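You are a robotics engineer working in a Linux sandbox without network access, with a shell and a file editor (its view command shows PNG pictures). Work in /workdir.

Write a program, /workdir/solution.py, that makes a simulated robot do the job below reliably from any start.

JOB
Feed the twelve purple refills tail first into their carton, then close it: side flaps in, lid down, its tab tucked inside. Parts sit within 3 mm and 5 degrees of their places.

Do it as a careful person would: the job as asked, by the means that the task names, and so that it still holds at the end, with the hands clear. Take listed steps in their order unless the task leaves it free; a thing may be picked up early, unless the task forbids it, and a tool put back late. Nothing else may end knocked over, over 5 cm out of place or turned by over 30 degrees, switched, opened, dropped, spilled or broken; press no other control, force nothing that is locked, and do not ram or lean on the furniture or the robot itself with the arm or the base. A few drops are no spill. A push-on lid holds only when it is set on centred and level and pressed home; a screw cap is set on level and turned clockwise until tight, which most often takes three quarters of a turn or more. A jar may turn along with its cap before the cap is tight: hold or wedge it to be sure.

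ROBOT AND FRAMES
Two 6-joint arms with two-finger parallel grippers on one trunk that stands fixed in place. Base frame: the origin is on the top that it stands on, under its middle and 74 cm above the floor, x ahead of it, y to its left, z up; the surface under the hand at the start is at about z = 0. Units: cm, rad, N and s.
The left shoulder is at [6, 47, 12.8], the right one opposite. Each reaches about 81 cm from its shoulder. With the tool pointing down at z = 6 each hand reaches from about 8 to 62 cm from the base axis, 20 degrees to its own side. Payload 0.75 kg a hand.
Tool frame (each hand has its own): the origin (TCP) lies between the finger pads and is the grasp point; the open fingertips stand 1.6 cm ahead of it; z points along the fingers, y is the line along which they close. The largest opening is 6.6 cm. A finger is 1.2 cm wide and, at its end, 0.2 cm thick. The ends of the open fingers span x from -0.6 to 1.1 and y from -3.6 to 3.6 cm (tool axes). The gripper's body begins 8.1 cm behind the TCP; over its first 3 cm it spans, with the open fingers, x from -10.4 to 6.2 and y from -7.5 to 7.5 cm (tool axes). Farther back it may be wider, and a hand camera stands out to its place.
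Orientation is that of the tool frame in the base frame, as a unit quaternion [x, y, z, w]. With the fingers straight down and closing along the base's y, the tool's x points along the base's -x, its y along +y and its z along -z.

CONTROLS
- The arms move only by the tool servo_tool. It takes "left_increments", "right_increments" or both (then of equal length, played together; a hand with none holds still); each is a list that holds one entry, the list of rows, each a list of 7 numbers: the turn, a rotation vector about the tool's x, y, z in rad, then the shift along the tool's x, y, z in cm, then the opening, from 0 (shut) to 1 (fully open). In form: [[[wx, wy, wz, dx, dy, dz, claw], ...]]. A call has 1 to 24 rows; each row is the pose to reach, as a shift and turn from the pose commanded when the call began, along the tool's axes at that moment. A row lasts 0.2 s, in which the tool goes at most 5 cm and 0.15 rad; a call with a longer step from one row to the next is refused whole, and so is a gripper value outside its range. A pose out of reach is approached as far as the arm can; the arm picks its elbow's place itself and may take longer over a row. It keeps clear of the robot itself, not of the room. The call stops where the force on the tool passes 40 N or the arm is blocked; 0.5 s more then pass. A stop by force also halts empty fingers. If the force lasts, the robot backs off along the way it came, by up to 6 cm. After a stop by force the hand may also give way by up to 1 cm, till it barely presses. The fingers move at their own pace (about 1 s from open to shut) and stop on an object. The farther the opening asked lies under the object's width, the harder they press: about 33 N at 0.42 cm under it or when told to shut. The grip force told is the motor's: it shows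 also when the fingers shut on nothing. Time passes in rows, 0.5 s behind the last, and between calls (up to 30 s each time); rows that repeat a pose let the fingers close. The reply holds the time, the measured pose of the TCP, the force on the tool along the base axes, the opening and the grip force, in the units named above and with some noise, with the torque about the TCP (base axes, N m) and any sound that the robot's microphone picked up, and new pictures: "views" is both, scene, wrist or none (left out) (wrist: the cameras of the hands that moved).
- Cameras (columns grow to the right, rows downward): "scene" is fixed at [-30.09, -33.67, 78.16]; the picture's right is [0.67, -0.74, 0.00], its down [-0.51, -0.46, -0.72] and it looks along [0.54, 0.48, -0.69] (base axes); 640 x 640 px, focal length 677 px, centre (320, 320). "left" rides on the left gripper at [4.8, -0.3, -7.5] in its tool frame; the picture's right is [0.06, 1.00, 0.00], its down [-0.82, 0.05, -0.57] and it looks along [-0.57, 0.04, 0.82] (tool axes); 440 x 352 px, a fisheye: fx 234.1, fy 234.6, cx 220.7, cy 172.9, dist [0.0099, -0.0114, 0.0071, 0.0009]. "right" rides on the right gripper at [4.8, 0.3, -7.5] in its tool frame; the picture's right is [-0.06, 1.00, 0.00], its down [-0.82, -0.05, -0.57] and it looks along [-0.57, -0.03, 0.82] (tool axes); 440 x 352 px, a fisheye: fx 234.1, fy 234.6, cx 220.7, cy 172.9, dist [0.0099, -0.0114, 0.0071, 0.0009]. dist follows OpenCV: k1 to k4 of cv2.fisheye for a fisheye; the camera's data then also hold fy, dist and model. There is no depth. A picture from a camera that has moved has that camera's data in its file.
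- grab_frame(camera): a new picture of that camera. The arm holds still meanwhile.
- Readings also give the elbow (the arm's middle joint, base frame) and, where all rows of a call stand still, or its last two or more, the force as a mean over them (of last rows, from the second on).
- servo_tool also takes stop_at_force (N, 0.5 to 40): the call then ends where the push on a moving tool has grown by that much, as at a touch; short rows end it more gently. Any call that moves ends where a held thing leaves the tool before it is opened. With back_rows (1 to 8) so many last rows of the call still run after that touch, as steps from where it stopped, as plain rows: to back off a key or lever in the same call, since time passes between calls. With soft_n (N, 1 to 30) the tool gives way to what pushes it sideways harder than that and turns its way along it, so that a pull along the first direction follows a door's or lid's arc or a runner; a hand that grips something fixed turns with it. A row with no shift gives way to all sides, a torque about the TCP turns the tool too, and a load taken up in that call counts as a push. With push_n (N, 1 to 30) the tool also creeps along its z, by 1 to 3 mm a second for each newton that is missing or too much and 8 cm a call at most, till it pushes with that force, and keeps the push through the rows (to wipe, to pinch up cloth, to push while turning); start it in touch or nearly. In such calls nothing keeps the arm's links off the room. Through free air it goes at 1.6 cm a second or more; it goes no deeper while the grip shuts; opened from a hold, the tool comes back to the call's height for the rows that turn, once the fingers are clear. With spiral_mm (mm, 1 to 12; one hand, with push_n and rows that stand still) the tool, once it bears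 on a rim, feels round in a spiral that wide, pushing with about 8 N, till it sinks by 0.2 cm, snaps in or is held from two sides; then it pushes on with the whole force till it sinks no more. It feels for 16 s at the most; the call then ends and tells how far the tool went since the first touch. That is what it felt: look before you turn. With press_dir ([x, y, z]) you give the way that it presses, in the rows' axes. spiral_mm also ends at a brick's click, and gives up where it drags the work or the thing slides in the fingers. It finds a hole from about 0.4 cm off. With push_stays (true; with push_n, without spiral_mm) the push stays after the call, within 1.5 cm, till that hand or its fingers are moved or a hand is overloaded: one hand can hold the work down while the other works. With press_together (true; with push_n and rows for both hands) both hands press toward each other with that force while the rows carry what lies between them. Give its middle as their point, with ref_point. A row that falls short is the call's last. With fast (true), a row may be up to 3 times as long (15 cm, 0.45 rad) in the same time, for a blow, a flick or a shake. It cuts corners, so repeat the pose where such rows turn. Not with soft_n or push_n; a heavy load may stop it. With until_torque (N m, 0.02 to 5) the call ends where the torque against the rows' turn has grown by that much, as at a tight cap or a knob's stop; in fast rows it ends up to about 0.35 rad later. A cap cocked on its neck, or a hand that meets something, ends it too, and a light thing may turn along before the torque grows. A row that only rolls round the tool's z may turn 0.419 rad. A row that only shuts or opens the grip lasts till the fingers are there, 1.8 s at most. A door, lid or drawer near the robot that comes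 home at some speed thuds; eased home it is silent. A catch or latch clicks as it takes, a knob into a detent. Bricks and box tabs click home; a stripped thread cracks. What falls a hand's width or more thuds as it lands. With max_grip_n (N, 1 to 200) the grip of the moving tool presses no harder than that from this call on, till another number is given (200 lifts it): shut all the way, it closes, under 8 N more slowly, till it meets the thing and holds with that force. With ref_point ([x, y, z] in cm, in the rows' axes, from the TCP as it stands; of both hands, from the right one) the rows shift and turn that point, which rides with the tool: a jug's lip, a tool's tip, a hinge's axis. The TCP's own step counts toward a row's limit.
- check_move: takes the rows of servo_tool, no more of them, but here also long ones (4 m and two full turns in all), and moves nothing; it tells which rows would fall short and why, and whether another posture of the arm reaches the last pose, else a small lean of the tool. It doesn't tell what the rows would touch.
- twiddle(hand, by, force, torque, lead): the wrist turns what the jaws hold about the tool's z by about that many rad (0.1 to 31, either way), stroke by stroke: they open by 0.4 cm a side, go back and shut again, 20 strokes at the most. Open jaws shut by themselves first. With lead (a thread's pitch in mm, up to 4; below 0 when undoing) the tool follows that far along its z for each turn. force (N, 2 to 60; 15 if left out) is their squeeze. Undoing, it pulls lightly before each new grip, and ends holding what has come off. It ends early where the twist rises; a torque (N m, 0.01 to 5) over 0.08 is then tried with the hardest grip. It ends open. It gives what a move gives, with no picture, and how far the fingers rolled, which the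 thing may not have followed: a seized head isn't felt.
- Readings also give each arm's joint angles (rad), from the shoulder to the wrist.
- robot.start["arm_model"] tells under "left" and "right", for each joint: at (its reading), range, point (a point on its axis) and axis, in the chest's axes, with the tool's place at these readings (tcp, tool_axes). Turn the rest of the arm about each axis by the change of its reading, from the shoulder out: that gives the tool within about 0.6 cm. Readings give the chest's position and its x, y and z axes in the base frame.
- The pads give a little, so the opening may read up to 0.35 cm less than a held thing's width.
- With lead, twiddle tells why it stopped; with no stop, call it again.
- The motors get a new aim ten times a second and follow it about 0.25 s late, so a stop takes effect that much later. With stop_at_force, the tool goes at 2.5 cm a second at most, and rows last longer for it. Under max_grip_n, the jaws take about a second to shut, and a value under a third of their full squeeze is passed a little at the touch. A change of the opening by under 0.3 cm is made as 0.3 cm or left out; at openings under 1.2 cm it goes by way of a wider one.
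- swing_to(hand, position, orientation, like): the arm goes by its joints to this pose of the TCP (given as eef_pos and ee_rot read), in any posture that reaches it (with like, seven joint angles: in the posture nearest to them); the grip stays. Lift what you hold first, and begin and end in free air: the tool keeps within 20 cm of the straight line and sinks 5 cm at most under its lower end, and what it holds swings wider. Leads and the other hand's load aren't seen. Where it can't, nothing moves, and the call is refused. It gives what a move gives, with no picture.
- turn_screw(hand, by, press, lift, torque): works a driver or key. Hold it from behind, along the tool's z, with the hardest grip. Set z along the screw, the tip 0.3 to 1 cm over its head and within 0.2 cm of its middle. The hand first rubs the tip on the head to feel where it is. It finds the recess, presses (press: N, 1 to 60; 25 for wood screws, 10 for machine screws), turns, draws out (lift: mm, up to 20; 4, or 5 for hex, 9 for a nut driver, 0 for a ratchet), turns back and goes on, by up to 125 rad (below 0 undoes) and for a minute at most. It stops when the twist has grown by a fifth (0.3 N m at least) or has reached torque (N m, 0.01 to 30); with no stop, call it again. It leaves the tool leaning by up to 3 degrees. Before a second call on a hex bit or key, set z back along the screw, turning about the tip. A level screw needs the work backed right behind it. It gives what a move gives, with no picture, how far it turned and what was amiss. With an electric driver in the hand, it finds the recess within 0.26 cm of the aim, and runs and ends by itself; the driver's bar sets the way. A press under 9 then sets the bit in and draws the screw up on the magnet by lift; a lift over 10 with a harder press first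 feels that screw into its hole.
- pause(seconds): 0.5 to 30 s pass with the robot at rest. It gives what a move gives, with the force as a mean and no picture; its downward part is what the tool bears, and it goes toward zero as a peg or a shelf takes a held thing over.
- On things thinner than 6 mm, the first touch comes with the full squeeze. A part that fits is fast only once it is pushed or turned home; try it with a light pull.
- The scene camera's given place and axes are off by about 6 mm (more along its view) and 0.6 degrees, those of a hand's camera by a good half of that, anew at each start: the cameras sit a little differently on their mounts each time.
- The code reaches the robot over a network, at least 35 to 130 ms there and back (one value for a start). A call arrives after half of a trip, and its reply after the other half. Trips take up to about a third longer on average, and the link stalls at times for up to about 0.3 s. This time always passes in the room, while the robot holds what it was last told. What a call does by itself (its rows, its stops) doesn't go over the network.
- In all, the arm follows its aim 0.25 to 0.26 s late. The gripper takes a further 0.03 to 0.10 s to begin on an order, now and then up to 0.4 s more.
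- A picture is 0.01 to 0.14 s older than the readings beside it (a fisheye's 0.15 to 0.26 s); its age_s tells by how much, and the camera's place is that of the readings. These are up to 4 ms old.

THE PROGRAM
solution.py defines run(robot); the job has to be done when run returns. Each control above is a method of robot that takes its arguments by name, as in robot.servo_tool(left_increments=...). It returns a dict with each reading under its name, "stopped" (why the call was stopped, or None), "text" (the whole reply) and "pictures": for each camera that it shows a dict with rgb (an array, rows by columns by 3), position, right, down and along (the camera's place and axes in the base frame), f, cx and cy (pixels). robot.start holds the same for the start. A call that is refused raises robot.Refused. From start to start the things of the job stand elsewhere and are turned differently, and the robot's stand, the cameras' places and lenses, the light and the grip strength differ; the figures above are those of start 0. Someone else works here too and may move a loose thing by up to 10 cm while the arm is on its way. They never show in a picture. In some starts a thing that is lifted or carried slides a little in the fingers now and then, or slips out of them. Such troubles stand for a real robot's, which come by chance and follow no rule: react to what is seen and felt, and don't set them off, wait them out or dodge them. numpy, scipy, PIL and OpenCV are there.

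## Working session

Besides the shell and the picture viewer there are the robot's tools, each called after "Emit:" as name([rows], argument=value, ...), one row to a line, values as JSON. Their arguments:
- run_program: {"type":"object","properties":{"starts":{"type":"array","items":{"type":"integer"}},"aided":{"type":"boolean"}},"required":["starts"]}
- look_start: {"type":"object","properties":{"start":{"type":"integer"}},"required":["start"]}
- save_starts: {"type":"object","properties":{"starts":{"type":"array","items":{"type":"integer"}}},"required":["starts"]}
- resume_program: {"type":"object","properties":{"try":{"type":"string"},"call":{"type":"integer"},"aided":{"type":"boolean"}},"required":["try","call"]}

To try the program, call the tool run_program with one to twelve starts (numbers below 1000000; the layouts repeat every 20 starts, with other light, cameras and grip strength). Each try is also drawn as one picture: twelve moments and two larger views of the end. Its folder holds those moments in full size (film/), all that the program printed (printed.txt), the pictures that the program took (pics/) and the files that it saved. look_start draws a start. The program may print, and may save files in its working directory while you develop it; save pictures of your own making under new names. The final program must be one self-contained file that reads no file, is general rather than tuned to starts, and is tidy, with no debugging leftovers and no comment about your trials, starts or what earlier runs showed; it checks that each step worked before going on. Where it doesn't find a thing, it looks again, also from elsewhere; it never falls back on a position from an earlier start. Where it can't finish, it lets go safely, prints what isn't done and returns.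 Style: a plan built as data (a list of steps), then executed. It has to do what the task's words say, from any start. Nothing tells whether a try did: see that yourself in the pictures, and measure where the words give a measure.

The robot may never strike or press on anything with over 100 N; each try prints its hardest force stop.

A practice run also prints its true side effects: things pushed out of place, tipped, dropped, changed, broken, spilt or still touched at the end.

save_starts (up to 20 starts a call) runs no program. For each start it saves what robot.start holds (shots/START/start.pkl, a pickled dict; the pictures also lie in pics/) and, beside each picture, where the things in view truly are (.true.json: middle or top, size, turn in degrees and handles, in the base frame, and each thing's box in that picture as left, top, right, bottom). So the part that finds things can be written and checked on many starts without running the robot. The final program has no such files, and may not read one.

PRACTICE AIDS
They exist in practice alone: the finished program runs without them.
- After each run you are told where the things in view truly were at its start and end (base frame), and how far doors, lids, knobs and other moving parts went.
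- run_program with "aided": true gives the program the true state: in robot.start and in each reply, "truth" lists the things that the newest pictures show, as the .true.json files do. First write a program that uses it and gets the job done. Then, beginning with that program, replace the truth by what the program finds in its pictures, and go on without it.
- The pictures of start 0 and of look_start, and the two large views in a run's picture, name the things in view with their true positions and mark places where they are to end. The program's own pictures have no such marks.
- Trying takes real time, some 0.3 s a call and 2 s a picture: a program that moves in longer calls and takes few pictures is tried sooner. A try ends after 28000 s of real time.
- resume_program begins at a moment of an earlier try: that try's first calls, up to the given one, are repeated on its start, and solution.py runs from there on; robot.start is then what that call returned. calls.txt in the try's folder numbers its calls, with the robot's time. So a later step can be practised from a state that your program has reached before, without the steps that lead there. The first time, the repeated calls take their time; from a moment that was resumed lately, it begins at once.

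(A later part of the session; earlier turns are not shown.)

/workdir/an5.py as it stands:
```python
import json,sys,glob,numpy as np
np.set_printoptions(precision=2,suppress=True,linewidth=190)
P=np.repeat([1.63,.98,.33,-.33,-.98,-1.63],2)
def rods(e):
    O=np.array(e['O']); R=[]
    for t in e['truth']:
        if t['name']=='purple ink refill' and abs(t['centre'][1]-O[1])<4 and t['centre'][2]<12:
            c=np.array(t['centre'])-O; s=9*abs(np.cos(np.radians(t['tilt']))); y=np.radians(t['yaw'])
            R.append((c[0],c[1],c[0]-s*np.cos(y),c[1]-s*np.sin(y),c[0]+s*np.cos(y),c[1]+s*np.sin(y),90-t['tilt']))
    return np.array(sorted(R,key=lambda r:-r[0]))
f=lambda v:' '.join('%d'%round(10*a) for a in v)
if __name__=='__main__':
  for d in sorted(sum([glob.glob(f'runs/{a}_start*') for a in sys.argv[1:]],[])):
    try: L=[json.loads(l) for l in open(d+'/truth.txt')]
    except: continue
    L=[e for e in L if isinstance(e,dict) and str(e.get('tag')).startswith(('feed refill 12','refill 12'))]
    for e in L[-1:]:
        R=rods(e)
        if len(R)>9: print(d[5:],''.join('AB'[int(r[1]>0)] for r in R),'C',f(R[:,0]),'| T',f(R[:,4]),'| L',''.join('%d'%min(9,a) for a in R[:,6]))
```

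```bash
cd /workdir; sed -n 760,1141p solution.py
```

```text
    arm.move((p + [0, 0, 6], R), speed=1.2)


def enter(load, x, y):
    """Carries the refill round the flap, and dips its tail into the mouth at x and y."""
    arm = load.arm
    here = load.where()[0]
    arm.move(load.pose([*here[:2], CARRY]))
    around = [(-3.8, 7 * arm.side), (-3.8, y)] if abs(here[1]) > 4 else []
    arm.move(*(load.pose([*spot, CARRY]) for spot in around + [(x, y)]))
    arm.move(load.pose([x, y, RIM + 1.4]), speed=1)
    view = arm.cell.survey()
    arm.look()
    load.inspect(view)
    load.bring([x, y, RIM + 0.8], [0.15, 0.2, 0.6], 6, 1)
    arm.move(load.pose([x, y, RIM - 1.8]), speed=0.5)
    if load.where()[0][2] > RIM - 1.1:
        arm.move(load.pose(load.where()[0] - [0, 0, 0.8]), speed=0.5)
    if load.where()[0][2] > RIM - 1.0:
        raise Trouble("the refill's tail has caught at the mouth")


def lower(load, x, y, height):
    """Slides the refill down in front of the others, and sets its tail over x and y."""
    arm = load.arm
    mouth, low, out = load.where()[0][0], max(x - 0.4, -2.1), np.sign(y)
    middle = mouth + (low - mouth) * (0.5 if low < mouth else 0.3)
    arm.move(load.pose([mouth, 0.9 * out, 17]), load.pose([middle, 1.05 * out, 14], 0.5),
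             load.pose([low, 1.1 * out, 8], 1.3), load.pose([low, 1.1 * out, height + 0.9], LEAN), speed=0.8)
    arm.locate()
    load.bring([max(x - 0.25, -2.1), 1.1 * out, height], [0.25, 0.2, 0.3], 3, 0.4, LEAN)
    if load.where()[0][2] > height + 1:
        raise Trouble("the refill does not slide down")
    arm.creep(load.tail, [x, y])


def let_go(arm, tight):
    """Opens a little and draws off. A refill that a tight place holds up is taken again and pushed down."""
    arm.load = None
    arm.grip(0.8)
    p, R = arm.pose()
    if tight:
        arm.grip(0)
        arm.move((p - [0, 0, 0.9], R), speed=0.5)
        arm.grip(0.8)
    arm.move((p + [0, 0, 2.5], R), speed=1)
    arm.move(steep(arm, 0.3, 0, 26), opening=5.3)
    arm.locate()
    arm.move(steep(arm, 0, 12, 27))


def feed(cell, attempt, hand, mouth, place, height):
    """One refill from its rack to its place, which is in the row across from the hand."""
    arm = cell.arms[hand]
    for other in cell.arms.values():
        if other is not arm and abs(other.pose()[0][1]) < 22:
            park(other)
    try:
        if arm.load is None:
            pick(arm)
        forward, outward = ENTRIES[attempt]
        enter(arm.load, max(mouth - forward, -1.8), -outward * arm.side)
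    except Dropped:
        cell.slots.insert(0, arm.load.slot)
        arm.load = None
        raise
    with suppress(Dropped):        # from here on, it can only fall into the carton
        lower(arm.load, place, -1.24 * arm.side, height)
    let_go(arm, tight=place < -1.9)


# ---------------------------------------------------------------- the closure
# The carton stands loosely, and a jolt would tip the refills. So the arms keep still
# wherever they can, and the fingers do the work by opening and closing.

HINGE = np.array([2.03, 0.1])              # of the lid: x, and height over the rim


def fingertip(arm, R, x, y, height, opening=0.0):
    """The pose that has the front finger's lowest corner at x and y, and that high over the rim."""
    across = R[:, 1] * np.sign(R[0, 1])
    return np.array([x, y * arm.side, RIM + height]) + across * opening / 2 - R @ TIP, R


def flat(arm, x, y, height, opening, twist, tilt=64):
    """Fingers that come from the side, twisted so that the back one is the higher."""
    return fingertip(arm, arm.tilted(tilt) @ turn([0, 0, np.radians(twist) * arm.side]), x, y, height, opening)


def rolled(arm, x, height, opening, roll):
    """Fingers that come from above, their ends swung forward by roll."""
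    return fingertip(arm, arm.tilted(STEEP, -roll), x, 0, height, opening)


def corner(arm, opening):
    """Where the front finger's lowest corner is at this opening: x, y and height over the rim."""
    p, R = arm.pose()
    return p + R @ TIP - R[:, 1] * np.sign(R[0, 1]) * opening / 2 - [0, 0, RIM]


def ease_fingers(arm, opening):
    """Opens or closes as slowly as the gripper can, the arm at rest."""
    steps = int(abs(opening - arm.opening) / 0.305)
    arm.play([(*arm.aim, arm.slack)] * steps, np.linspace(arm.opening, opening, steps + 1)[1:].tolist())


def work_fingers(arm, reached, first=1.3, last=OPENING):
    """Opens or closes slowly, the arm at rest, until the front finger's corner has reached a place."""
    ease_fingers(arm, next((w for w in np.linspace(first, last, 100) if reached(corner(arm, w))), last))


def lid_under(tip):
    """The angle, in degrees, of a lid that leans against the lower finger, whose corner is at tip."""
    x, z = (tip[[0, 2]] + [[-1.4, 0.48], [-0.5, 0.08]] - HINGE).T
    return np.degrees(np.arctan2(z, -x) - np.arcsin(np.minimum(1, 0.15 / np.hypot(x, z)))).min()


def press_lid(arm, *angles):
    for angle in angles:
        work_fingers(arm, lambda tip: lid_under(tip) < angle)


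def press_home(arm, firmer):
    """Opens the fingers, then lowers the hand, until the lower finger sinks no more; presses on by firmer."""
    heights = [corner(arm, arm.width())[2]]
    while len(heights) < 4 or (len(heights) < 13 and heights[-4] - heights[-1] > 0.12):
        if arm.opening < OPENING - 0.31:
            arm.grip(arm.opening + 0.31, 2)
        else:
            arm.sink(0.15)
        heights.append(corner(arm, arm.width())[2])
    arm.sink(firmer)
    ease_fingers(arm, 3)


def stand_by(arm):
    arm.move((np.array([0, 14 * arm.side, 27]), arm.tilted(FLAT)), opening=OPENING)


def view_from_above(arm, x=0.0, z=27.0):
    arm.move(steep(arm, x, -1, z), opening=OPENING)
    return arm.locate() or arm.camera()


def crease_tab(cell, attempt):
    """Bends the tab at its crease: the left fingers back the open lid, the right ones sweep over its edge."""
    left, right = cell.arms.values()
    cell.survey()
    for arm in (left, right):
        arm.move(steep(arm, 0, 10, 28), opening=5)
        arm.look()
    anvil = flat(left, 3.68, 1.85, 2.5, 0, 56, 68)
    left.move(flat(left, 2.5, 3.5, 5, 0, 56, 68), opening=0)
    left.locate()
    left.move(flat(left, 2.7, 1.85, 3, 0, 56, 68), anvil, speed=0.7)
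    left.settle(anvil)
    wider = min(attempt, 2)        # a later sweep begins farther back and runs lower
    behind = rolled(right, 6.3 + 0.5 * wider, 3.5 - 0.3 * wider, 0, 35)
    right.move(rolled(right, 6 + 0.5 * wider, 7, 0, 35), opening=0)
    right.locate()
    right.move(behind, speed=1)
    right.settle(behind)
    for x, height, speed in ((4.9, 3.6, 0.3), (4.1, 3.9, 0.25), (3.6, 3.8, 0.15), (3.2, 3.6, 0.15)):
        right.move(rolled(right, x, height - 0.12 * wider, 0, 35), speed=speed)
    right.move(rolled(right, 3.6, 6, 0, 35), steep(right, 1, 7, 28), speed=1)
    left.move(flat(left, 3, 4.5, 3.4, 0, 56, 68), speed=0.7)
    left.move(steep(left, 0, 9, 28.5))
    stand_by(right)
    camera = view_from_above(left, 4, 28.5)
    left.move(steep(left, 0, 9, 28.5))
    if not crease_shows(camera):
        raise Trouble("the tab is still straight")


def fold_flap(cell, attempt, hand, x, opening, twist):
    """Sweeps the flap on the hand's side inward with the front finger, which stays on it."""
    arm = cell.arms[hand]
    stand_by(arm)
    cell.survey()
    arm.look()
    arm.move(flat(arm, -1, 6, 2, opening, twist), opening=opening)
    arm.locate()
    outside, under, bent, down = (flat(arm, x, y, height, opening, twist)
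                                  for y, height in ((5.2, 0.9), (3.6, 0.9), (2.2, 1.5), (0.9, 0.65)))
    arm.move(outside)
    arm.locate()
    arm.settle(outside)
    arm.move(under, bent, speed=0.5)
    arm.move(down, speed=0.5)
    arm.relax()
    arm.locate()
    if np.linalg.norm(arm.pose()[0] - down[0]) > 0.8:
        raise Trouble("the finger has not got onto the flap")


def slide_off(arm, rise):
    p, R = arm.pose()
    arm.move((p + [0, 1.5 * arm.side, rise], R), (p + [0, 4.5 * arm.side, 2 * rise], R), speed=0.4)


def take_lid(arm):
    """Brings the fingers over the half-shut lid, one above the other, so that opening them presses it down."""
    p, R = over = flat(arm, -0.1, 1.5, 0.2, 6.0, 67, 82)
    arm.move((p + [0, 4 * arm.side, 1.2], R), opening=4)
    arm.locate(noise=0.6)          # little of the board shows from here, so what does must count for more
    arm.move((p + [0, 0, 1.2], R), speed=1, opening=0)
    arm.move(over, speed=0.5)
    arm.locate(noise=0.6)
    arm.settle(over, 0.2)
    arm.relax()
    arm.grip(1.3)
    arm.locate(noise=0.6)


def lower_lid(cell, attempt):
    """The left hand's back finger draws the lid over the flaps; the right hand then takes it over."""
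    left, right = cell.arms.values()
    for height, opening, twist in ((0.75, 4.2, 24), (0.65, 3.0, 32)):
        left.glide(flat(left, -0.5, 0.9, height, opening, twist), opening)
    work_fingers(right, lambda tip: tip[2] < 0.36, 5.2)
    for height, opening, twist in ((0.5, 2.3, 38), (0.5, 1.65, 40)):
        left.glide(flat(left, -0.5, 0.9, height, opening, twist), opening)
    left.relax()
    slide_off(right, 0.5)
    take_lid(right)
    slide_off(left, 0.3)
    left.move(steep(left, 0, 7, 27))
    camera = view_from_above(left)
    if lid_angle(camera) > 70 or flap_shows(camera, 1) or flap_shows(camera, -1):
        raise Trouble("the lid does not lie over both flaps")
    left.move(steep(left, 0, 7, 27))


def astride(arm, x, height):
    return rolled(arm, x, height, OPENING, 13)


def pinch_tab(arm, x, height):
    """Stands the open fingers astride the lid, and closes them until the front one has pushed the tab to x."""
    above = astride(arm, -2.8, 3.8)
    arm.move(steep(arm, -3, 7, 25))
    arm.move((above[0] + [0, 4 * arm.side, 0.6], above[1]), opening=OPENING)
    arm.locate()
    arm.move(above)
    arm.locate()
    arm.settle(above)
    arm.move(astride(arm, -2.8, height + 0.2), speed=0.3)
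    arm.relax()
    arm.locate()
    work_fingers(arm, lambda tip: tip[0] > -2.4, OPENING, 4.6)
    excess = corner(arm, 4.8)[2] - height
    if excess > 0.12:
        p, R = arm.pose()
        arm.move((p - [0, 0, excess], R), speed=0.2)
        arm.relax()
    work_fingers(arm, lambda tip: tip[0] > x, OPENING, 4.6)


def leave_tab(arm):
    arm.grip(min(OPENING, arm.opening + 0.35), 2)
    arm.grip(OPENING, 2)
    arm.move(astride(arm, -3.3, 3), speed=1)
    arm.move(steep(arm, 0, 4, 26))


def tuck_tab(cell, attempt):
    """The right hand holds the lid ajar, the left turns the tab under, and the right presses both home."""
    left, right = cell.arms.values()
    entered = False
    if attempt > 0:
        stand_by(right)
        entered = attempt % 2 == 1 and lid_angle(view_from_above(left)) < 10
        left.move(steep(left, 0, 9, 28))
        cell.survey()
        take_lid(right)
    press_lid(right, 38, 29)
    if not entered:
        pinch_tab(left, -2.06 + 0.05 * attempt, 0.4)
    press_lid(right, 20, 12, 6)
    if not entered:
        leave_tab(left)
    press_home(right, 0.15 * attempt)
    stand_by(right)
    cell.call("pause", seconds=2)
    camera = view_from_above(left)
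    if lid_angle(camera) > 4:
        raise Trouble("the lid does not stay down, so its tab is not home")
    if flap_shows(camera, 1) or flap_shows(camera, -1):
        raise Trouble("a flap stands outside the lid")


def clear_hands(cell, attempt):
    for arm in cell.arms.values():
        park(arm)


# ---------------------------------------------------------------- the plan

# A step is tried up to tries times; before it is tried again, the steps in redo are repeated.
Step = namedtuple("Step", "words action arguments tries redo", defaults=[()])

# The carton fills from the hinge forward, the two rows taking turns to go first.
# Each refill: the hand, the x at which it enters, the x of its tail, and the height it is let go at.
REFILLS = [(("left", "right", "right", "left")[n % 4], min(-0.2, 0.22 - 0.17 * n),
            min(1.0, 1.15 - 0.59 * (n // 2) - 0.2 * (n % 2)), 5.6 if n < 4 else 5.1) for n in range(12)]

FLAPS = [
    Step("fold in the right flap", fold_flap, ("right", 0.1, 5.6, 80), 3),
    Step("fold in the left flap", fold_flap, ("left", -0.5, OPENING, 20), 3),
]

PLAN = [
    Step("find the board", find_work, (), 4),
    Step("bring the hands over the racks", take_posture, (), 3),
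    Step("sight the carton with the left hand", learn_offsets, ("left",), 3),
    Step("sight the carton with the right hand", learn_offsets, ("right",), 3),
    *(Step(f"feed refill {n + 1}", feed, refill, len(ENTRIES)) for n, refill in enumerate(REFILLS)),
    Step("crease the tab", crease_tab, (), 4),
    *FLAPS,
    Step("bring the lid down", lower_lid, (), 2, FLAPS),
    Step("tuck in the tab", tuck_tab, (), 5),
    Step("clear the hands", clear_hands, (), 2),
]


def withdraw(arm):
    """Lifts the hand straight up, clear of the work; an empty hand first loosens its fingers."""
    p, R = arm.pose()
    if arm.load is None:
        arm.grip(min(OPENING, arm.width() + 1))
        lifted = p + [0, 0, max(0.0, 27 - p[2])]
        arm.move((lifted, R), (lifted + [0, 5 * arm.side * (abs(p[1]) < 10), 0], R), speed=1)
    else:
        arm.move((p + [0, 0, max(0.0, CARRY - arm.load.where()[0][2])], R), speed=1)


def put_back(arm):
    """Stands the refill in hand in its rack again. The fingers open only once its tail is in the slot."""
    load = arm.load
    here, (x, y) = load.where()[0], load.slot
    arm.move(*(load.pose([*spot, CARRY]) for spot in ((-3.8, here[1]), (-3.8, 7 * arm.side), (x, y))))
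    for dx, dy in ((0, 0), (0, 0.3), (0, -0.3), (0.2, 0), (-0.2, 0), (0, 0.6), (0, -0.6)):
        arm.move(load.pose([x + dx, y + dy, RACK + 3]), speed=1.2)
        arm.locate()
        load.bring([x + dx, y + dy, RACK + 0.7], [0.1, 0.12, 0.4], 6, 0.6)
        arm.move(load.pose([x + dx, y + dy, RACK - 1.5]), speed=0.4)
        if load.where()[0][2] < RACK - 0.8:
            arm.move(load.pose([x, y, SLOT_FOOT + 0.5]), speed=0.5)
            arm.load = None
            break
    withdraw(arm)


def carry_out(cell, step):
    """Tries a step until it has worked; False where it never does."""
    for attempt in range(step.tries):
        if attempt > 0 and not all(carry_out(cell, earlier) for earlier in step.redo):
            break
        try:
            step.action(cell, attempt, *step.arguments)
            return True
        except (Trouble, cell.robot.Refused) as trouble:
            print(f"{step.words}: {trouble}")
        for arm in reversed(cell.arms.values()):
            if arm.name in step.arguments or not step.arguments:
                with suppress(Trouble, cell.robot.Refused):
                    withdraw(arm)
    return False


def run(robot):
    cell = Cell(robot)
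    for number, step in enumerate(PLAN):
        if not carry_out(cell, step):
            for arm in cell.arms.values():
                with suppress(Trouble, robot.Refused):
                    withdraw(arm)
                    if arm.load is not None:
                        put_back(arm)
            print("Not done:", "; ".join(rest.words for rest in PLAN[number:]))
            return
    print("Done: twelve refills are in the carton, and it is closed.")
```

```bash
cd /workdir; ls runs/156_start8176 runs/156_start8176/film; for d in runs/156_*; do echo $d; cat $d/printed.txt | tail -3; done; ls start0 start0/pics
```

```text
runs/156_start8176:
calls.txt
film
film.png
pics
printed.txt
solution.py

runs/156_start8176/film:
00_0s.png
01_36s.png
02_75s.png
03_118s.png
04_172s.png
05_241s.png
06_344s.png
07_403s.png
08_468s.png
09_524s.png
10_606s.png
11_713s.png
runs/156_start8000
Done: twelve refills are in the carton, and it is closed.
runs/156_start8023
Done: twelve refills are in the carton, and it is closed.
runs/156_start8045
Done: twelve refills are in the carton, and it is closed.
runs/156_start8067
Done: twelve refills are in the carton, and it is closed.
runs/156_start8089
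Done: twelve refills are in the carton, and it is closed.
runs/156_start8110
Done: twelve refills are in the carton, and it is closed.
runs/156_start8132
Done: twelve refills are in the carton, and it is closed.
runs/156_start8154
Done: twelve refills are in the carton, and it is closed.
runs/156_start8176
Done: twelve refills are in the carton, and it is closed.
runs/156_start8198
Done: twelve refills are in the carton, and it is closed.
start0:
pics

start0/pics:
000_left.json
000_left.png
000_right.json
000_right.png
000_scene.json
000_scene.png
```

View /workdir/runs/156_start8176/film.png

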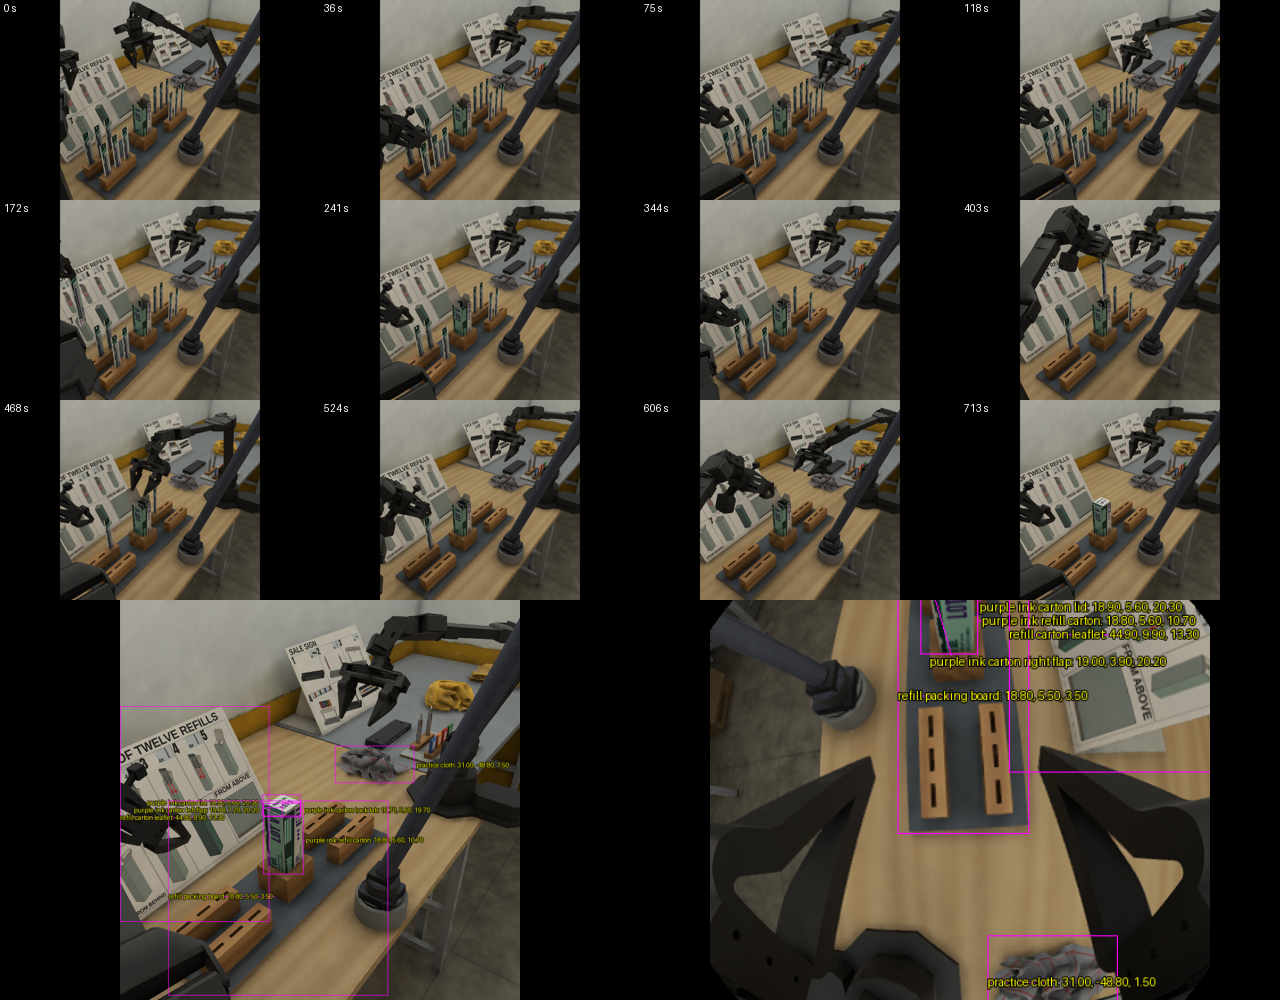

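```bash
cd /workdir; python3 -c "
from PIL import Image
import glob
fs=sorted(glob.glob('runs/156_*/film.png'))
for f in fs: print(f, Image.open(f).size)
"; ls shots | head; ls shots/0 shots/0/* | head -30
```

```text
runs/156_start8000/film.png (1280, 1000)
runs/156_start8023/film.png (1280, 1000)
runs/156_start8045/film.png (1280, 1000)
runs/156_start8067/film.png (1280, 1000)
runs/156_start8089/film.png (1280, 1000)
runs/156_start8110/film.png (1280, 1000)
runs/156_start8132/film.png (1280, 1000)
runs/156_start8154/film.png (1280, 1000)
runs/156_start8176/film.png (1280, 1000)
runs/156_start8198/film.png (1280, 1000)
0
1
10
11
12
13
14
15
16
17
shots/0/start.pkl

shots/0:
pics
start.pkl

shots/0/pics:
000_left.json
000_left.png
000_left.true.json
000_right.json
000_right.png
000_right.true.json
000_scene.json
000_scene.png
000_scene.true.json
```

```bash
cd /workdir; python3 -c "
from PIL import Image, ImageDraw
import glob
ds=sorted(glob.glob('runs/156_*'))
W=Image.new('RGB',(5*400,2*400))
for i,d in enumerate(ds):
    f=sorted(glob.glob(d+'/film/*.png'))[-1]
    im=Image.open(f).convert('RGB'); print(f, im.size)
    w,h=im.size
    im=im.crop((0,int(h*0.25),int(w*0.75),h)).resize((400,400),Image.LANCZOS)
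    ImageDraw.Draw(im).text((4,4),d[-4:],fill=(255,255,0))
    W.paste(im,((i%5)*400,(i//5)*400))
W.save('v/ends156.png')
"; for d in runs/156_*; do cmp $d/solution.py solution.py && echo ok; done
```

```text
runs/156_start8000/film/11_669s.png (640, 400)
runs/156_start8023/film/11_695s.png (640, 400)
runs/156_start8045/film/11_676s.png (640, 400)
runs/156_start8067/film/11_669s.png (640, 400)
runs/156_start8089/film/11_673s.png (640, 400)
runs/156_start8110/film/11_694s.png (640, 400)
runs/156_start8132/film/11_666s.png (640, 400)
runs/156_start8154/film/11_669s.png (640, 400)
runs/156_start8176/film/11_713s.png (640, 400)
runs/156_start8198/film/11_681s.png (640, 400)
ok
ok
ok
ok
ok
ok
ok
ok
ok
ok
```

View /workdir/v/ends156.png

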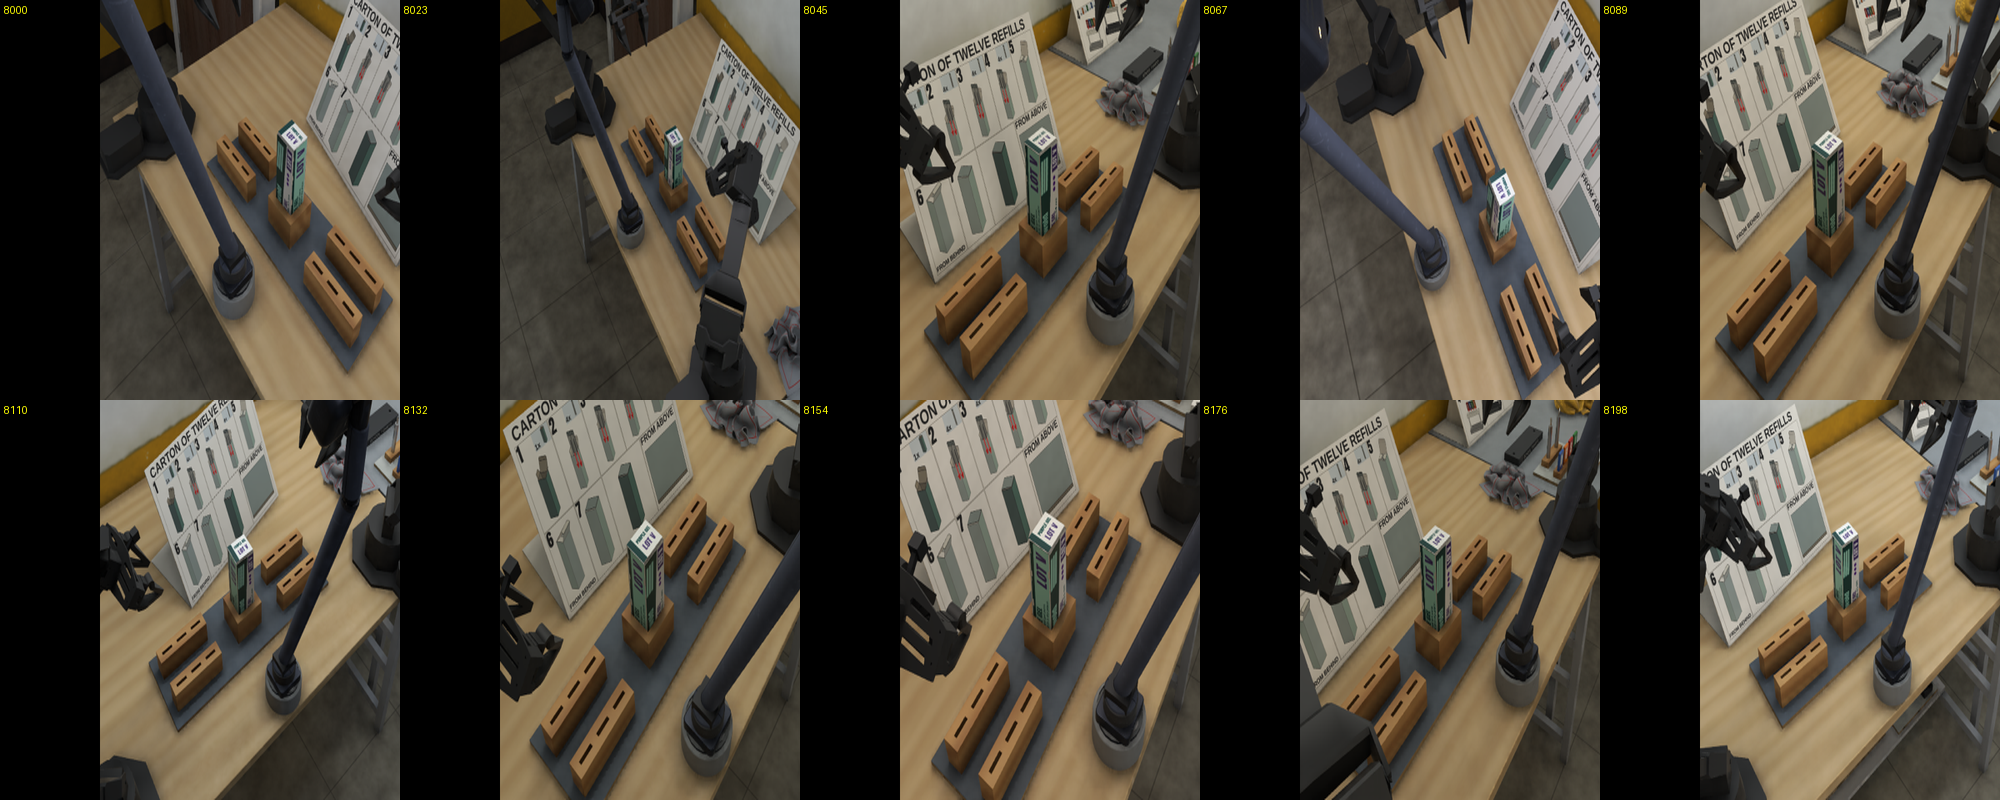

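```bash
cd /workdir; ls -lt --time-style=full-iso | head -40; ls -lt --time-style=full-iso dev | head -30; ls src; cat mg.sh; for n in 150 151 152 153 154 155 156; do ls -ld --time-style=full-iso runs/${n}_* | awk '{print $7, $9}' | sort | sed -n '1p;$p'; done
```

```text
total 28680
drwxr-xr-x   2 agent agent     4096 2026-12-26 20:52:03.022111670 +0000 v
drwxr-xr-x 342 agent agent    12288 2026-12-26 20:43:03.730088924 +0000 runs
-rw-r--r--   1 agent agent    49449 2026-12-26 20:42:33.338206728 +0000 final_v3.py
-rw-r--r--   1 agent agent    49449 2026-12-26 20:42:32.968458113 +0000 solution.py
drwxr-xr-x   2 agent agent     4096 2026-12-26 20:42:32.959784397 +0000 src
-rw-r--r--   1 agent agent     1014 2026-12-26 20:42:24.062087251 +0000 t65.py
-rw-r--r--   1 agent agent   293851 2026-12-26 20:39:34.362080093 +0000 v.png
-rw-r--r--   1 agent agent      580 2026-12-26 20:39:33.974357987 +0000 t64.py
-rw-r--r--   1 agent agent      530 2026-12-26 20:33:22.090019904 +0000 t63.py
drwxr-xr-x   2 agent agent     4096 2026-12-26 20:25:20.569867205 +0000 src_old5
-rw-r--r--   1 agent agent      595 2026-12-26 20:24:34.378024176 +0000 t62.py
-rw-r--r--   1 agent agent      780 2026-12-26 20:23:28.172843672 +0000 t61.py
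-rw-r--r--   1 agent agent      672 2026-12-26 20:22:56.594038009 +0000 t60.py
-rw-r--r--   1 agent agent     1142 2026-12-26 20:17:18.050023730 +0000 an9.py
-rw-r--r--   1 agent agent     2038 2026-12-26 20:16:03.626433148 +0000 an8.py
-rw-r--r--   1 agent agent     1750 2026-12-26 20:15:11.696353795 +0000 an7.py
-rwxr-xr-x   1 agent agent      187 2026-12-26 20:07:51.260863451 +0000 mg.sh
-rw-r--r--   1 agent agent      615 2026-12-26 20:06:15.997995805 +0000 an6.py
-rw-r--r--   1 agent agent     1098 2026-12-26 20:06:03.282243149 +0000 an5.py
-rw-r--r--   1 agent agent    62311 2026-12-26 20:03:12.033114092 +0000 sol_exp150.py
-rw-r--r--   1 agent agent      702 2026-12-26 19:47:50.461949176 +0000 an4.py
-rw-r--r--   1 agent agent     1817 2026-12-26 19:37:21.529922649 +0000 an3.py
-rw-r--r--   1 agent agent      730 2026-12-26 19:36:06.221919472 +0000 an2.py
drwxr-xr-x   2 agent agent     4096 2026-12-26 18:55:38.209276043 +0000 src_old4
-rw-r--r--   1 agent agent      815 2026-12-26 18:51:35.501806826 +0000 an1.py
-rw-r--r--   1 agent agent     1179 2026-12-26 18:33:47.429761776 +0000 hd2.py
-rw-r--r--   1 agent agent     1522 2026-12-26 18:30:24.421753214 +0000 hd1.py
-rw-r--r--   1 agent agent      635 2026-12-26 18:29:58.669752127 +0000 hv.py
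-rw-r--r--   1 agent agent      588 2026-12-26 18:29:58.668406428 +0000 hd0.py
-rwxr-xr-x   1 agent agent      198 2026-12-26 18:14:46.913713671 +0000 mf.sh
-rw-r--r--   1 agent agent      818 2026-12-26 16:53:27.605507870 +0000 vw.py
-rw-r--r--   1 agent agent     2137 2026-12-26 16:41:47.797478353 +0000 sim3.py
-rw-r--r--   1 agent agent     1650 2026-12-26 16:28:18.069627897 +0000 sim2.py
-rw-r--r--   1 agent agent      742 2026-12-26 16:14:58.661560766 +0000 score.py
-rw-r--r--   1 agent agent    46394 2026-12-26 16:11:38.022113848 +0000 final_v2.py
-rw-r--r--   1 agent agent    46331 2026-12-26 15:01:33.765183991 +0000 final_v1.py
-rw-r--r--   1 agent agent     1512 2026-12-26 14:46:11.835783706 +0000 t55.py
-rw-r--r--   1 agent agent      535 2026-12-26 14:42:54.513177483 +0000 t54.py
-rw-r--r--   1 agent agent      660 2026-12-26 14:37:22.833163494 +0000 t53.py
total 40
-rw-r--r-- 1 agent agent  294 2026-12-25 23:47:31.102911519 +0000 e6.py
-rw-r--r-- 1 agent agent  964 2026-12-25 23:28:39.100988330 +0000 e4.py
-rw-r--r-- 1 agent agent 1171 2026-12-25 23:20:23.430842867 +0000 e3.py
-rw-r--r-- 1 agent agent 2400 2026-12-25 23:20:22.487056264 +0000 hand.py
-rw-r--r-- 1 agent agent 6813 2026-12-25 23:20:22.486626694 +0000 fit.py
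-rw-r--r-- 1 agent agent 1636 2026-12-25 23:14:34.732270681 +0000 e2.py
-rw-r--r-- 1 agent agent  954 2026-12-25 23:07:25.539488798 +0000 e1.py
-rw-r--r-- 1 agent agent 3057 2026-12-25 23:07:25.537225257 +0000 arm.py
-rw-r--r-- 1 agent agent 2714 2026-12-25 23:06:14.370807055 +0000 base.py
a_geo.py
b_board.py
c2_arm.py
c3_arm.py
c_arm.py
closure_ok.txt
d_job.py
e10.py
e100.py
e101.py
e102.py
e11.py
e12.py
e13.py
e14.py
e15.py
e16.py
e17.py
e18.py
e19.py
e20.py
e21.py
e22.py
e23.py
e24.py
e25.py
e26.py
e27.py
e28.py
e29.py
e30.py
e31.py
e32.py
e33.py
e34.py
e35.py
e36.py
e37.py
e38.py
e39.py
e40.py
e41.py
e42.py
e43.py
e44.py
e45.py
e46.py
e47.py
e48.py
e49.py
e5.py
e50.py
e51.py
e52.py
e53.py
e54.py
e55.py
e56.py
e57.py
e58.py
e59.py
e60.py
e61.py
e62.py
e62a.py
e63.py
e64.py
e65.py
e66.py
e67.py
e68.py
e69.py
e7.py
e70.py
e71.py
e72.py
e73.py
e74.py
e75.py
e76.py
e77.py
e78.py
e79.py
e8.py
e80.py
e81.py
e82.py
e83.py
e84.py
e85.py
e86.py
e87.py
e88.py
e89.py
e9.py
e90.py
e91.py
e92.py
e93.py
e94.py
f1_ready.py
f2_fill.py
f3_comb.py
f4_close.py
f5_plan.py
g2_fill.py
g4_close.py
g5_plan.py
s_state.py
y_close.py
y_fill.py
y_fine.py
y_lean.py
y_ob.py
y_up.py
y_watch.py
z2.py
z3.py
z4.py
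z_dbg.py
#!/bin/sh
cd /workdir; ./mk.sh a_geo.py b_board.py c3_arm.py f1_ready.py g2_fill.py g4_close.py g5_plan.py "$@"; python3 -m pyflakes solution.py 2>/dev/null; python3 -c "import solution"
19:55:39.781968971 runs/150_start6085
20:00:53.097982186 runs/150_start6042
20:14:24.890016426 runs/151_start6151
20:14:57.446017799 runs/151_start6042
20:22:33.050037016 runs/152_start13
20:22:44.926037517 runs/152_start16
20:31:28.818059614 runs/153_start7066
20:32:53.462063184 runs/153_start7177
20:39:24.518079678 runs/154_start7155
20:39:24.518079678 runs/154_start7155
20:41:39.042085352 runs/155_start1
20:41:50.554085837 runs/155_start13
20:49:25.454105024 runs/156_start8132
20:50:00.986106523 runs/156_start8176
```

```bash
cd /workdir; d=$(ls -d runs/153_* | head -1); echo $d; ls $d; head -c 5000 $d/printed.txt
```

```text
runs/153_start7001
0059_l_fill.pkl
0090_r_fill.pkl
0116_r_fill.pkl
0147_l_fill.pkl
0182_l_fill.pkl
0209_r_fill.pkl
0240_r_fill.pkl
0272_l_fill.pkl
0300_l_fill.pkl
0329_r_fill.pkl
0363_r_fill.pkl
0401_l_fill.pkl
0405_l_tab0.pkl
0407_r_tab0.pkl
0427_l_top.pkl
0478_l_top.pkl
0507_l_top.pkl
calls.txt
fill.txt
film
film.png
held.txt
locate.txt
ob.txt
pics
printed.txt
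solution.py
state_16_402.txt
state_4_29.txt
truth.txt
ALARM the lid does not lie over both flaps
Done: twelve refills are in the carton, and it is closed.
lef1 lid0 rig1 tuc83
```

```bash
cd /workdir; cat score.py; echo ------; cat an7.py; echo ------; cat an8.py; echo ------; cat an9.py; echo -----; cat src/y_fill.py | head -80
```

```text
import sys,json,glob,numpy as np
from fc import pack
for f in sorted(glob.glob('runs/*/truth.txt')):
    try: J=[json.loads(l) for l in open(f)]
    except Exception: continue
    K=[j for j in J if j['tag']=='end']
    if not K: continue
    R=pack(K[-1]); E=[]
    rows=[[r for r in R if r[1]*s>0] for s in (-1,1)]
    if any(len(r)!=6 for r in rows): continue
    for row in rows: E+=[(r[0]-(1.63-.652*k),abs(r[1])-1.3,r[4],abs(90-r[3])) for k,r in enumerate(row)]
    E=np.array(E); d=np.hypot(E[:,0],E[:,1]); tw=abs(E[:,2])*(E[:,3]>0)
    print(f[5:-10].replace('_start',':'),'pos max %.2f n>.3 %d | y %.2f | twist max %d n>4 %d | lean %s'%(d.max(),(d>.3).sum(),1.3+E[:,1].mean(),tw.max(),(tw>4).sum(),''.join('%d'%e for e in E[:6,3])))
------
import json,sys,glob,numpy as np
from an5 import *
def rods2(e):
    R=rods(e)
    O=np.array(e['O']); piv=[t['pivot'] for t in e['truth'] if t['name'].endswith('lid')]
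    return R
def dev(R):
    if len(R)!=12 or (R[:,1]>0).sum()!=6: return ''
    D=[]
    for s in(-1,1):
        S=R[R[:,1]*s>0]; D+=list(np.hypot(S[:,0]-P[::2],abs(S[:,1])-1.3))
    return 'worst %.2f bad %d'%(max(D),sum(d>.3 for d in D))
def line(R): return ' '.join((''.join('AB'[int(r[1]>0)] for r in R),'C',f(R[:,0]),'| T',f(R[:,4]),'| L',''.join('%d'%min(9,a) if a>=0 else 'abcdefghi'[min(8,int(-a)-1)] for a in R[:,6]),'y',''.join('%d'%max(0,round(abs(a)*10-10)) for a in R[:,1]),dev(R)))
def lean(R): return ''.join('%d'%min(9,a) if a>=0 else 'abcdefghi'[min(8,int(-a)-1)] for a in R[:,6])
if __name__=='__main__':
  for d in sorted(sum([glob.glob(f'runs/{a}_start*') for a in sys.argv[1:]],[])):
    try: L=[json.loads(l) for l in open(d+'/truth.txt')]
    except: continue
    pr=[l[:60] for l in open(d+'/printed.txt').read().splitlines()]
    print(d[5:],'|'.join(f'{pr.count(l)}x {l}' if pr.count(l)>1 else l for l in dict.fromkeys(pr) if not l.startswith('Done')))
    k=[i for i,e in enumerate(L) if e['tag']=='feed refill 12']
    k=k[-1] if k else 0
    R0=rods(L[k]); print('  fill',line(R0)) if len(R0) else 0
    full=[e for e in L[k+1:] if len(rods(e))==12]
    if full: print('  last',line(rods(full[-1])),full[-1]['tag'][-9:])
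    out=[];prev=None
    for e in L[k+1:]:
        R=rods(e)
        lid=[t['now'] for t in e['truth'] if t['name'].endswith('lid')]
        if len(R) and lean(R)!=prev: out.append('%s%.0f:%s'%(e['tag'].replace('== ','').replace('fold in the ','')[:2],lid[0] if lid else -1,lean(R))); prev=lean(R)
    print('    ',' '.join(out))
------
import json,sys,glob,numpy as np
from an5 import *
def ordered(R):
    A=R[R[:,1]<0]; B=R[R[:,1]>0]
    if len(A)!=6 or len(B)!=6: return None
    return np.array([r for k in range(6) for r in ((A[k],B[k]) if k%2==0 else (B[k],A[k]))])
def shift(e):
    O=np.array(e['O']); c=[np.array(t['centre'])-O for t in e['truth'] if t['name']=='purple ink refill carton']
    p=[np.array(t['pivot'])-O-[2.1,0,0] for t in e['truth'] if t['name'].endswith('lid')]
    return (c[0][:2] if c else np.zeros(2)),(p[0][:2] if p else np.zeros(2))
if __name__=='__main__':
  S={};G=[]
  for d in sorted(sum([glob.glob(f'runs/{a}_start*') for a in sys.argv[1:]],[])):
    try: L=[json.loads(l) for l in open(d+'/truth.txt')]
    except: continue
    k=[i for i,e in enumerate(L) if e['tag']=='feed refill 12']
    if not k: continue
    for e in L[k[-1]:]:
        R=ordered(rods(e))
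        if R is None: continue
        tag='fill' if e['tag'].startswith('feed') else 'creased' if 'crease' in e['tag'] else 'later'
        S.setdefault(tag,[]).append((R,shift(e)))
    M=[ordered(rods(e)) for e in L[k[-1]:]]; M=[m for m in M if m is not None]
    if M:
        m=np.mean(M,0); G.append(m)
        print(d[9:],len(M),'dx',' '.join('%3d'%round(100*v) for v in m[:,0]-P),' y',' '.join('%3d'%round(100*v) for v in abs(m[:,1])),' worst %.2f'%np.hypot(m[:,0]-P,abs(m[:,1])-1.3).max())
  for tag,v in S.items():
    M=np.array([a for a,b in v]); print(tag,len(v),'carton',np.mean([b[0] for a,b in v],0),'pivot',np.mean([b[1] for a,b in v],0))
    print('  dx',(M[:,:,0]-P).mean(0)); print('  y ',abs(M[:,:,1]).mean(0)); print('  T ',M[:,:,4].mean(0)); print('  H ',M[:,:,2].mean(0))
  G=np.array(G); ys=abs(G[:,0::2,1])+abs(G[:,1::2,1]); c=G[:,0::2,0]-G[:,1::2,0]; s=G[:,1:-1:2,0]-G[:,2::2,0]
  for lo,hi in((0,2.25),(2.25,2.35),(2.35,2.45),(2.45,2.53),(2.53,2.7)):
    m=(ys>=lo)&(ys<hi); m[:,0]=False; m2=m[:,:-1]
    if m.any(): print('ysum',lo,hi,m.sum(),'c %.2f'%c[m].mean(),'next s %.2f'%(s[m2].mean() if m2.any() else 0),'prev s %.2f'%s[m[:,1:]].mean())
------
import json,sys,glob,numpy as np
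from an5 import *
def order(R,n,seq):
    A=list(R[R[:,1]<0]); B=list(R[R[:,1]>0]); s=seq[:n]
    if len(A)!=s.count('A') or len(B)!=s.count('B'): return None
    return np.array([(A if ch=='A' else B).pop(0) for ch in s])
seq=sys.argv[1]; S={}
for d in sorted(sum([glob.glob(f'runs/{a}_start*') for a in sys.argv[2:]],[])):
    try: L=[json.loads(l) for l in open(d+'/truth.txt')]
    except: continue
    for e in L:
        t=e['tag']; n=int(t.split()[-1]) if t.startswith('feed') else 12
        R=rods(e); R=order(R,n,seq) if len(R) else None
        if R is None: continue
        S.setdefault(n if t.startswith('feed') else 13 if 'crease' in t else 14,[]).append(R)
g=lambda v:' '.join('%4d'%round(100*a) for a in v)
for n in sorted(S):
    M=np.array(S[n]); k=M.shape[1]
    print('%2d(%2d) dx'%(n,len(M)),g(M[:,:,0].mean(0)-P[:k]).ljust(60),'L',' '.join('%.1f'%a for a in M[:,:,6].mean(0)))
for n in (8,10,11,12,14):
    if n in S: M=np.array(S[n]); print('%2d     y '%n,g(abs(M[:,:,1]).mean(0)).ljust(60),'sd',g(abs(M[:,:,1]).std(0)))
if 14 in S: print('       sd',g(np.array(S[14])[:,:,0].std(0)))
-----

# ---- fill study hooks
import json
_let_go=let_go
def dump(tag):
    if D.truth: log('truth',json.dumps(dict(tag=tag,n=D.n,O=D.O.tolist(),truth=D.truth)))
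def let_go(arm,*a,**k):
    arm.cell.picture(arm.name); p,R=arm.pose(); tail,up=arm.load.where() if arm.load else (p*0,p*0)
    log('release',D.step,arm.name[0],tail,np.degrees(up[:2])); dump('held '+D.step)
    _let_go(arm,*a,**k); dump(D.step)
def close_up(cell,attempt):
    arm=cell.arms['left']
    for y,z in ((-1,27),(0.5,24.5)):
        arm.move(steep(arm,-0.5,y,z+1.5),opening=5.3); arm.move(steep(arm,-0.5,y,z),speed=1); cell.call('pause',seconds=1)
        keep(arm,arm.look(),'fill'); dump('end')
    arm.move(steep(arm,0,0,27),steep(arm,0,12,27))
def fill_only():
    PLAN[16:]=[Step('look',close_up,(),1)]
def fill_and_close():
    PLAN.insert(16,Step('look',close_up,(),1))
```

```bash
cd /workdir; python3 score.py 151 2>&1 | tail -30; python3 score.py 153 2>&1 | tail -30; python3 an9.py 151 153 2>&1 | tail -60
```

```text
049:3136 pos max 0.71 n>.3 2 | y 1.16 | twist max 9 n>4 6 | lean 233334
057:1021 pos max 0.85 n>.3 8 | y 1.22 | twist max 4 n>4 0 | lean 233455
057:1384 pos max 0.74 n>.3 7 | y 1.21 | twist max 4 n>4 0 | lean 122333
057:3013 pos max 0.83 n>.3 8 | y 1.21 | twist max 3 n>4 0 | lean 123333
059:1021 pos max 0.48 n>.3 6 | y 1.18 | twist max 0 n>4 0 | lean 000000
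067:1021 pos max 0.70 n>.3 7 | y 1.16 | twist max 4 n>4 0 | lean 001112
067:1384 pos max 0.84 n>.3 10 | y 1.23 | twist max 2 n>4 0 | lean 012234
072:1021 pos max 0.41 n>.3 1 | y 1.20 | twist max 8 n>4 3 | lean 122333
075:1021 pos max 0.34 n>.3 2 | y 1.20 | twist max 11 n>4 5 | lean 122223
075:3013 pos max 0.54 n>.3 6 | y 1.22 | twist max 20 n>4 2 | lean 000123
076:1021 pos max 0.37 n>.3 2 | y 1.21 | twist max 0 n>4 0 | lean 000000
081:1021 pos max 0.44 n>.3 4 | y 1.23 | twist max 7 n>4 5 | lean 311110
081:1384 pos max 0.54 n>.3 6 | y 1.23 | twist max 10 n>4 5 | lean 322110
087:1384 pos max 1.16 n>.3 7 | y 1.18 | twist max 15 n>4 4 | lean 112220
088:1021 pos max 0.44 n>.3 3 | y 1.23 | twist max 11 n>4 5 | lean 111113
088:1384 pos max 0.45 n>.3 4 | y 1.18 | twist max 11 n>4 7 | lean 111220
090:1021 pos max 0.34 n>.3 4 | y 1.19 | twist max 11 n>4 5 | lean 233334
090:1384 pos max 0.33 n>.3 3 | y 1.18 | twist max 14 n>4 6 | lean 122334
091:1021 pos max 0.44 n>.3 3 | y 1.23 | twist max 16 n>4 3 | lean 011221
091:1384 pos max 0.52 n>.3 2 | y 1.21 | twist max 10 n>4 4 | lean 011223
092:1021 pos max 0.64 n>.3 9 | y 1.21 | twist max 12 n>4 2 | lean 002211
092:1384 pos max 0.56 n>.3 9 | y 1.19 | twist max 12 n>4 4 | lean 001122
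093:1021 pos max 0.42 n>.3 5 | y 1.22 | twist max 13 n>4 3 | lean 211110
096:1021 pos max 0.83 n>.3 10 | y 1.23 | twist max 8 n>4 1 | lean 012333
096:1384 pos max 0.53 n>.3 5 | y 1.24 | twist max 11 n>4 2 | lean 122223
097:1021 pos max 1.03 n>.3 8 | y 1.23 | twist max 5 n>4 2 | lean 345667
097:1384 pos max 1.03 n>.3 8 | y 1.23 | twist max 4 n>4 0 | lean 234556
098:1021 pos max 0.83 n>.3 9 | y 1.22 | twist max 8 n>4 1 | lean 234445
098:1384 pos max 1.03 n>.3 10 | y 1.24 | twist max 3 n>4 0 | lean 123455
119:1021 pos max 0.57 n>.3 6 | y 1.21 | twist max 5 n>4 1 | lean 111224
049:3136 pos max 0.71 n>.3 2 | y 1.16 | twist max 9 n>4 6 | lean 233334
057:1021 pos max 0.85 n>.3 8 | y 1.22 | twist max 4 n>4 0 | lean 233455
057:1384 pos max 0.74 n>.3 7 | y 1.21 | twist max 4 n>4 0 | lean 122333
057:3013 pos max 0.83 n>.3 8 | y 1.21 | twist max 3 n>4 0 | lean 123333
059:1021 pos max 0.48 n>.3 6 | y 1.18 | twist max 0 n>4 0 | lean 000000
067:1021 pos max 0.70 n>.3 7 | y 1.16 | twist max 4 n>4 0 | lean 001112
067:1384 pos max 0.84 n>.3 10 | y 1.23 | twist max 2 n>4 0 | lean 012234
072:1021 pos max 0.41 n>.3 1 | y 1.20 | twist max 8 n>4 3 | lean 122333
075:1021 pos max 0.34 n>.3 2 | y 1.20 | twist max 11 n>4 5 | lean 122223
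075:3013 pos max 0.54 n>.3 6 | y 1.22 | twist max 20 n>4 2 | lean 000123
076:1021 pos max 0.37 n>.3 2 | y 1.21 | twist max 0 n>4 0 | lean 000000
081:1021 pos max 0.44 n>.3 4 | y 1.23 | twist max 7 n>4 5 | lean 311110
081:1384 pos max 0.54 n>.3 6 | y 1.23 | twist max 10 n>4 5 | lean 322110
087:1384 pos max 1.16 n>.3 7 | y 1.18 | twist max 15 n>4 4 | lean 112220
088:1021 pos max 0.44 n>.3 3 | y 1.23 | twist max 11 n>4 5 | lean 111113
088:1384 pos max 0.45 n>.3 4 | y 1.18 | twist max 11 n>4 7 | lean 111220
090:1021 pos max 0.34 n>.3 4 | y 1.19 | twist max 11 n>4 5 | lean 233334
090:1384 pos max 0.33 n>.3 3 | y 1.18 | twist max 14 n>4 6 | lean 122334
091:1021 pos max 0.44 n>.3 3 | y 1.23 | twist max 16 n>4 3 | lean 011221
091:1384 pos max 0.52 n>.3 2 | y 1.21 | twist max 10 n>4 4 | lean 011223
092:1021 pos max 0.64 n>.3 9 | y 1.21 | twist max 12 n>4 2 | lean 002211
092:1384 pos max 0.56 n>.3 9 | y 1.19 | twist max 12 n>4 4 | lean 001122
093:1021 pos max 0.42 n>.3 5 | y 1.22 | twist max 13 n>4 3 | lean 211110
096:1021 pos max 0.83 n>.3 10 | y 1.23 | twist max 8 n>4 1 | lean 012333
096:1384 pos max 0.53 n>.3 5 | y 1.24 | twist max 11 n>4 2 | lean 122223
097:1021 pos max 1.03 n>.3 8 | y 1.23 | twist max 5 n>4 2 | lean 345667
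097:1384 pos max 1.03 n>.3 8 | y 1.23 | twist max 4 n>4 0 | lean 234556
098:1021 pos max 0.83 n>.3 9 | y 1.22 | twist max 8 n>4 1 | lean 234445
098:1384 pos max 1.03 n>.3 10 | y 1.24 | twist max 3 n>4 0 | lean 123455
119:1021 pos max 0.57 n>.3 6 | y 1.21 | twist max 5 n>4 1 | lean 111224
```

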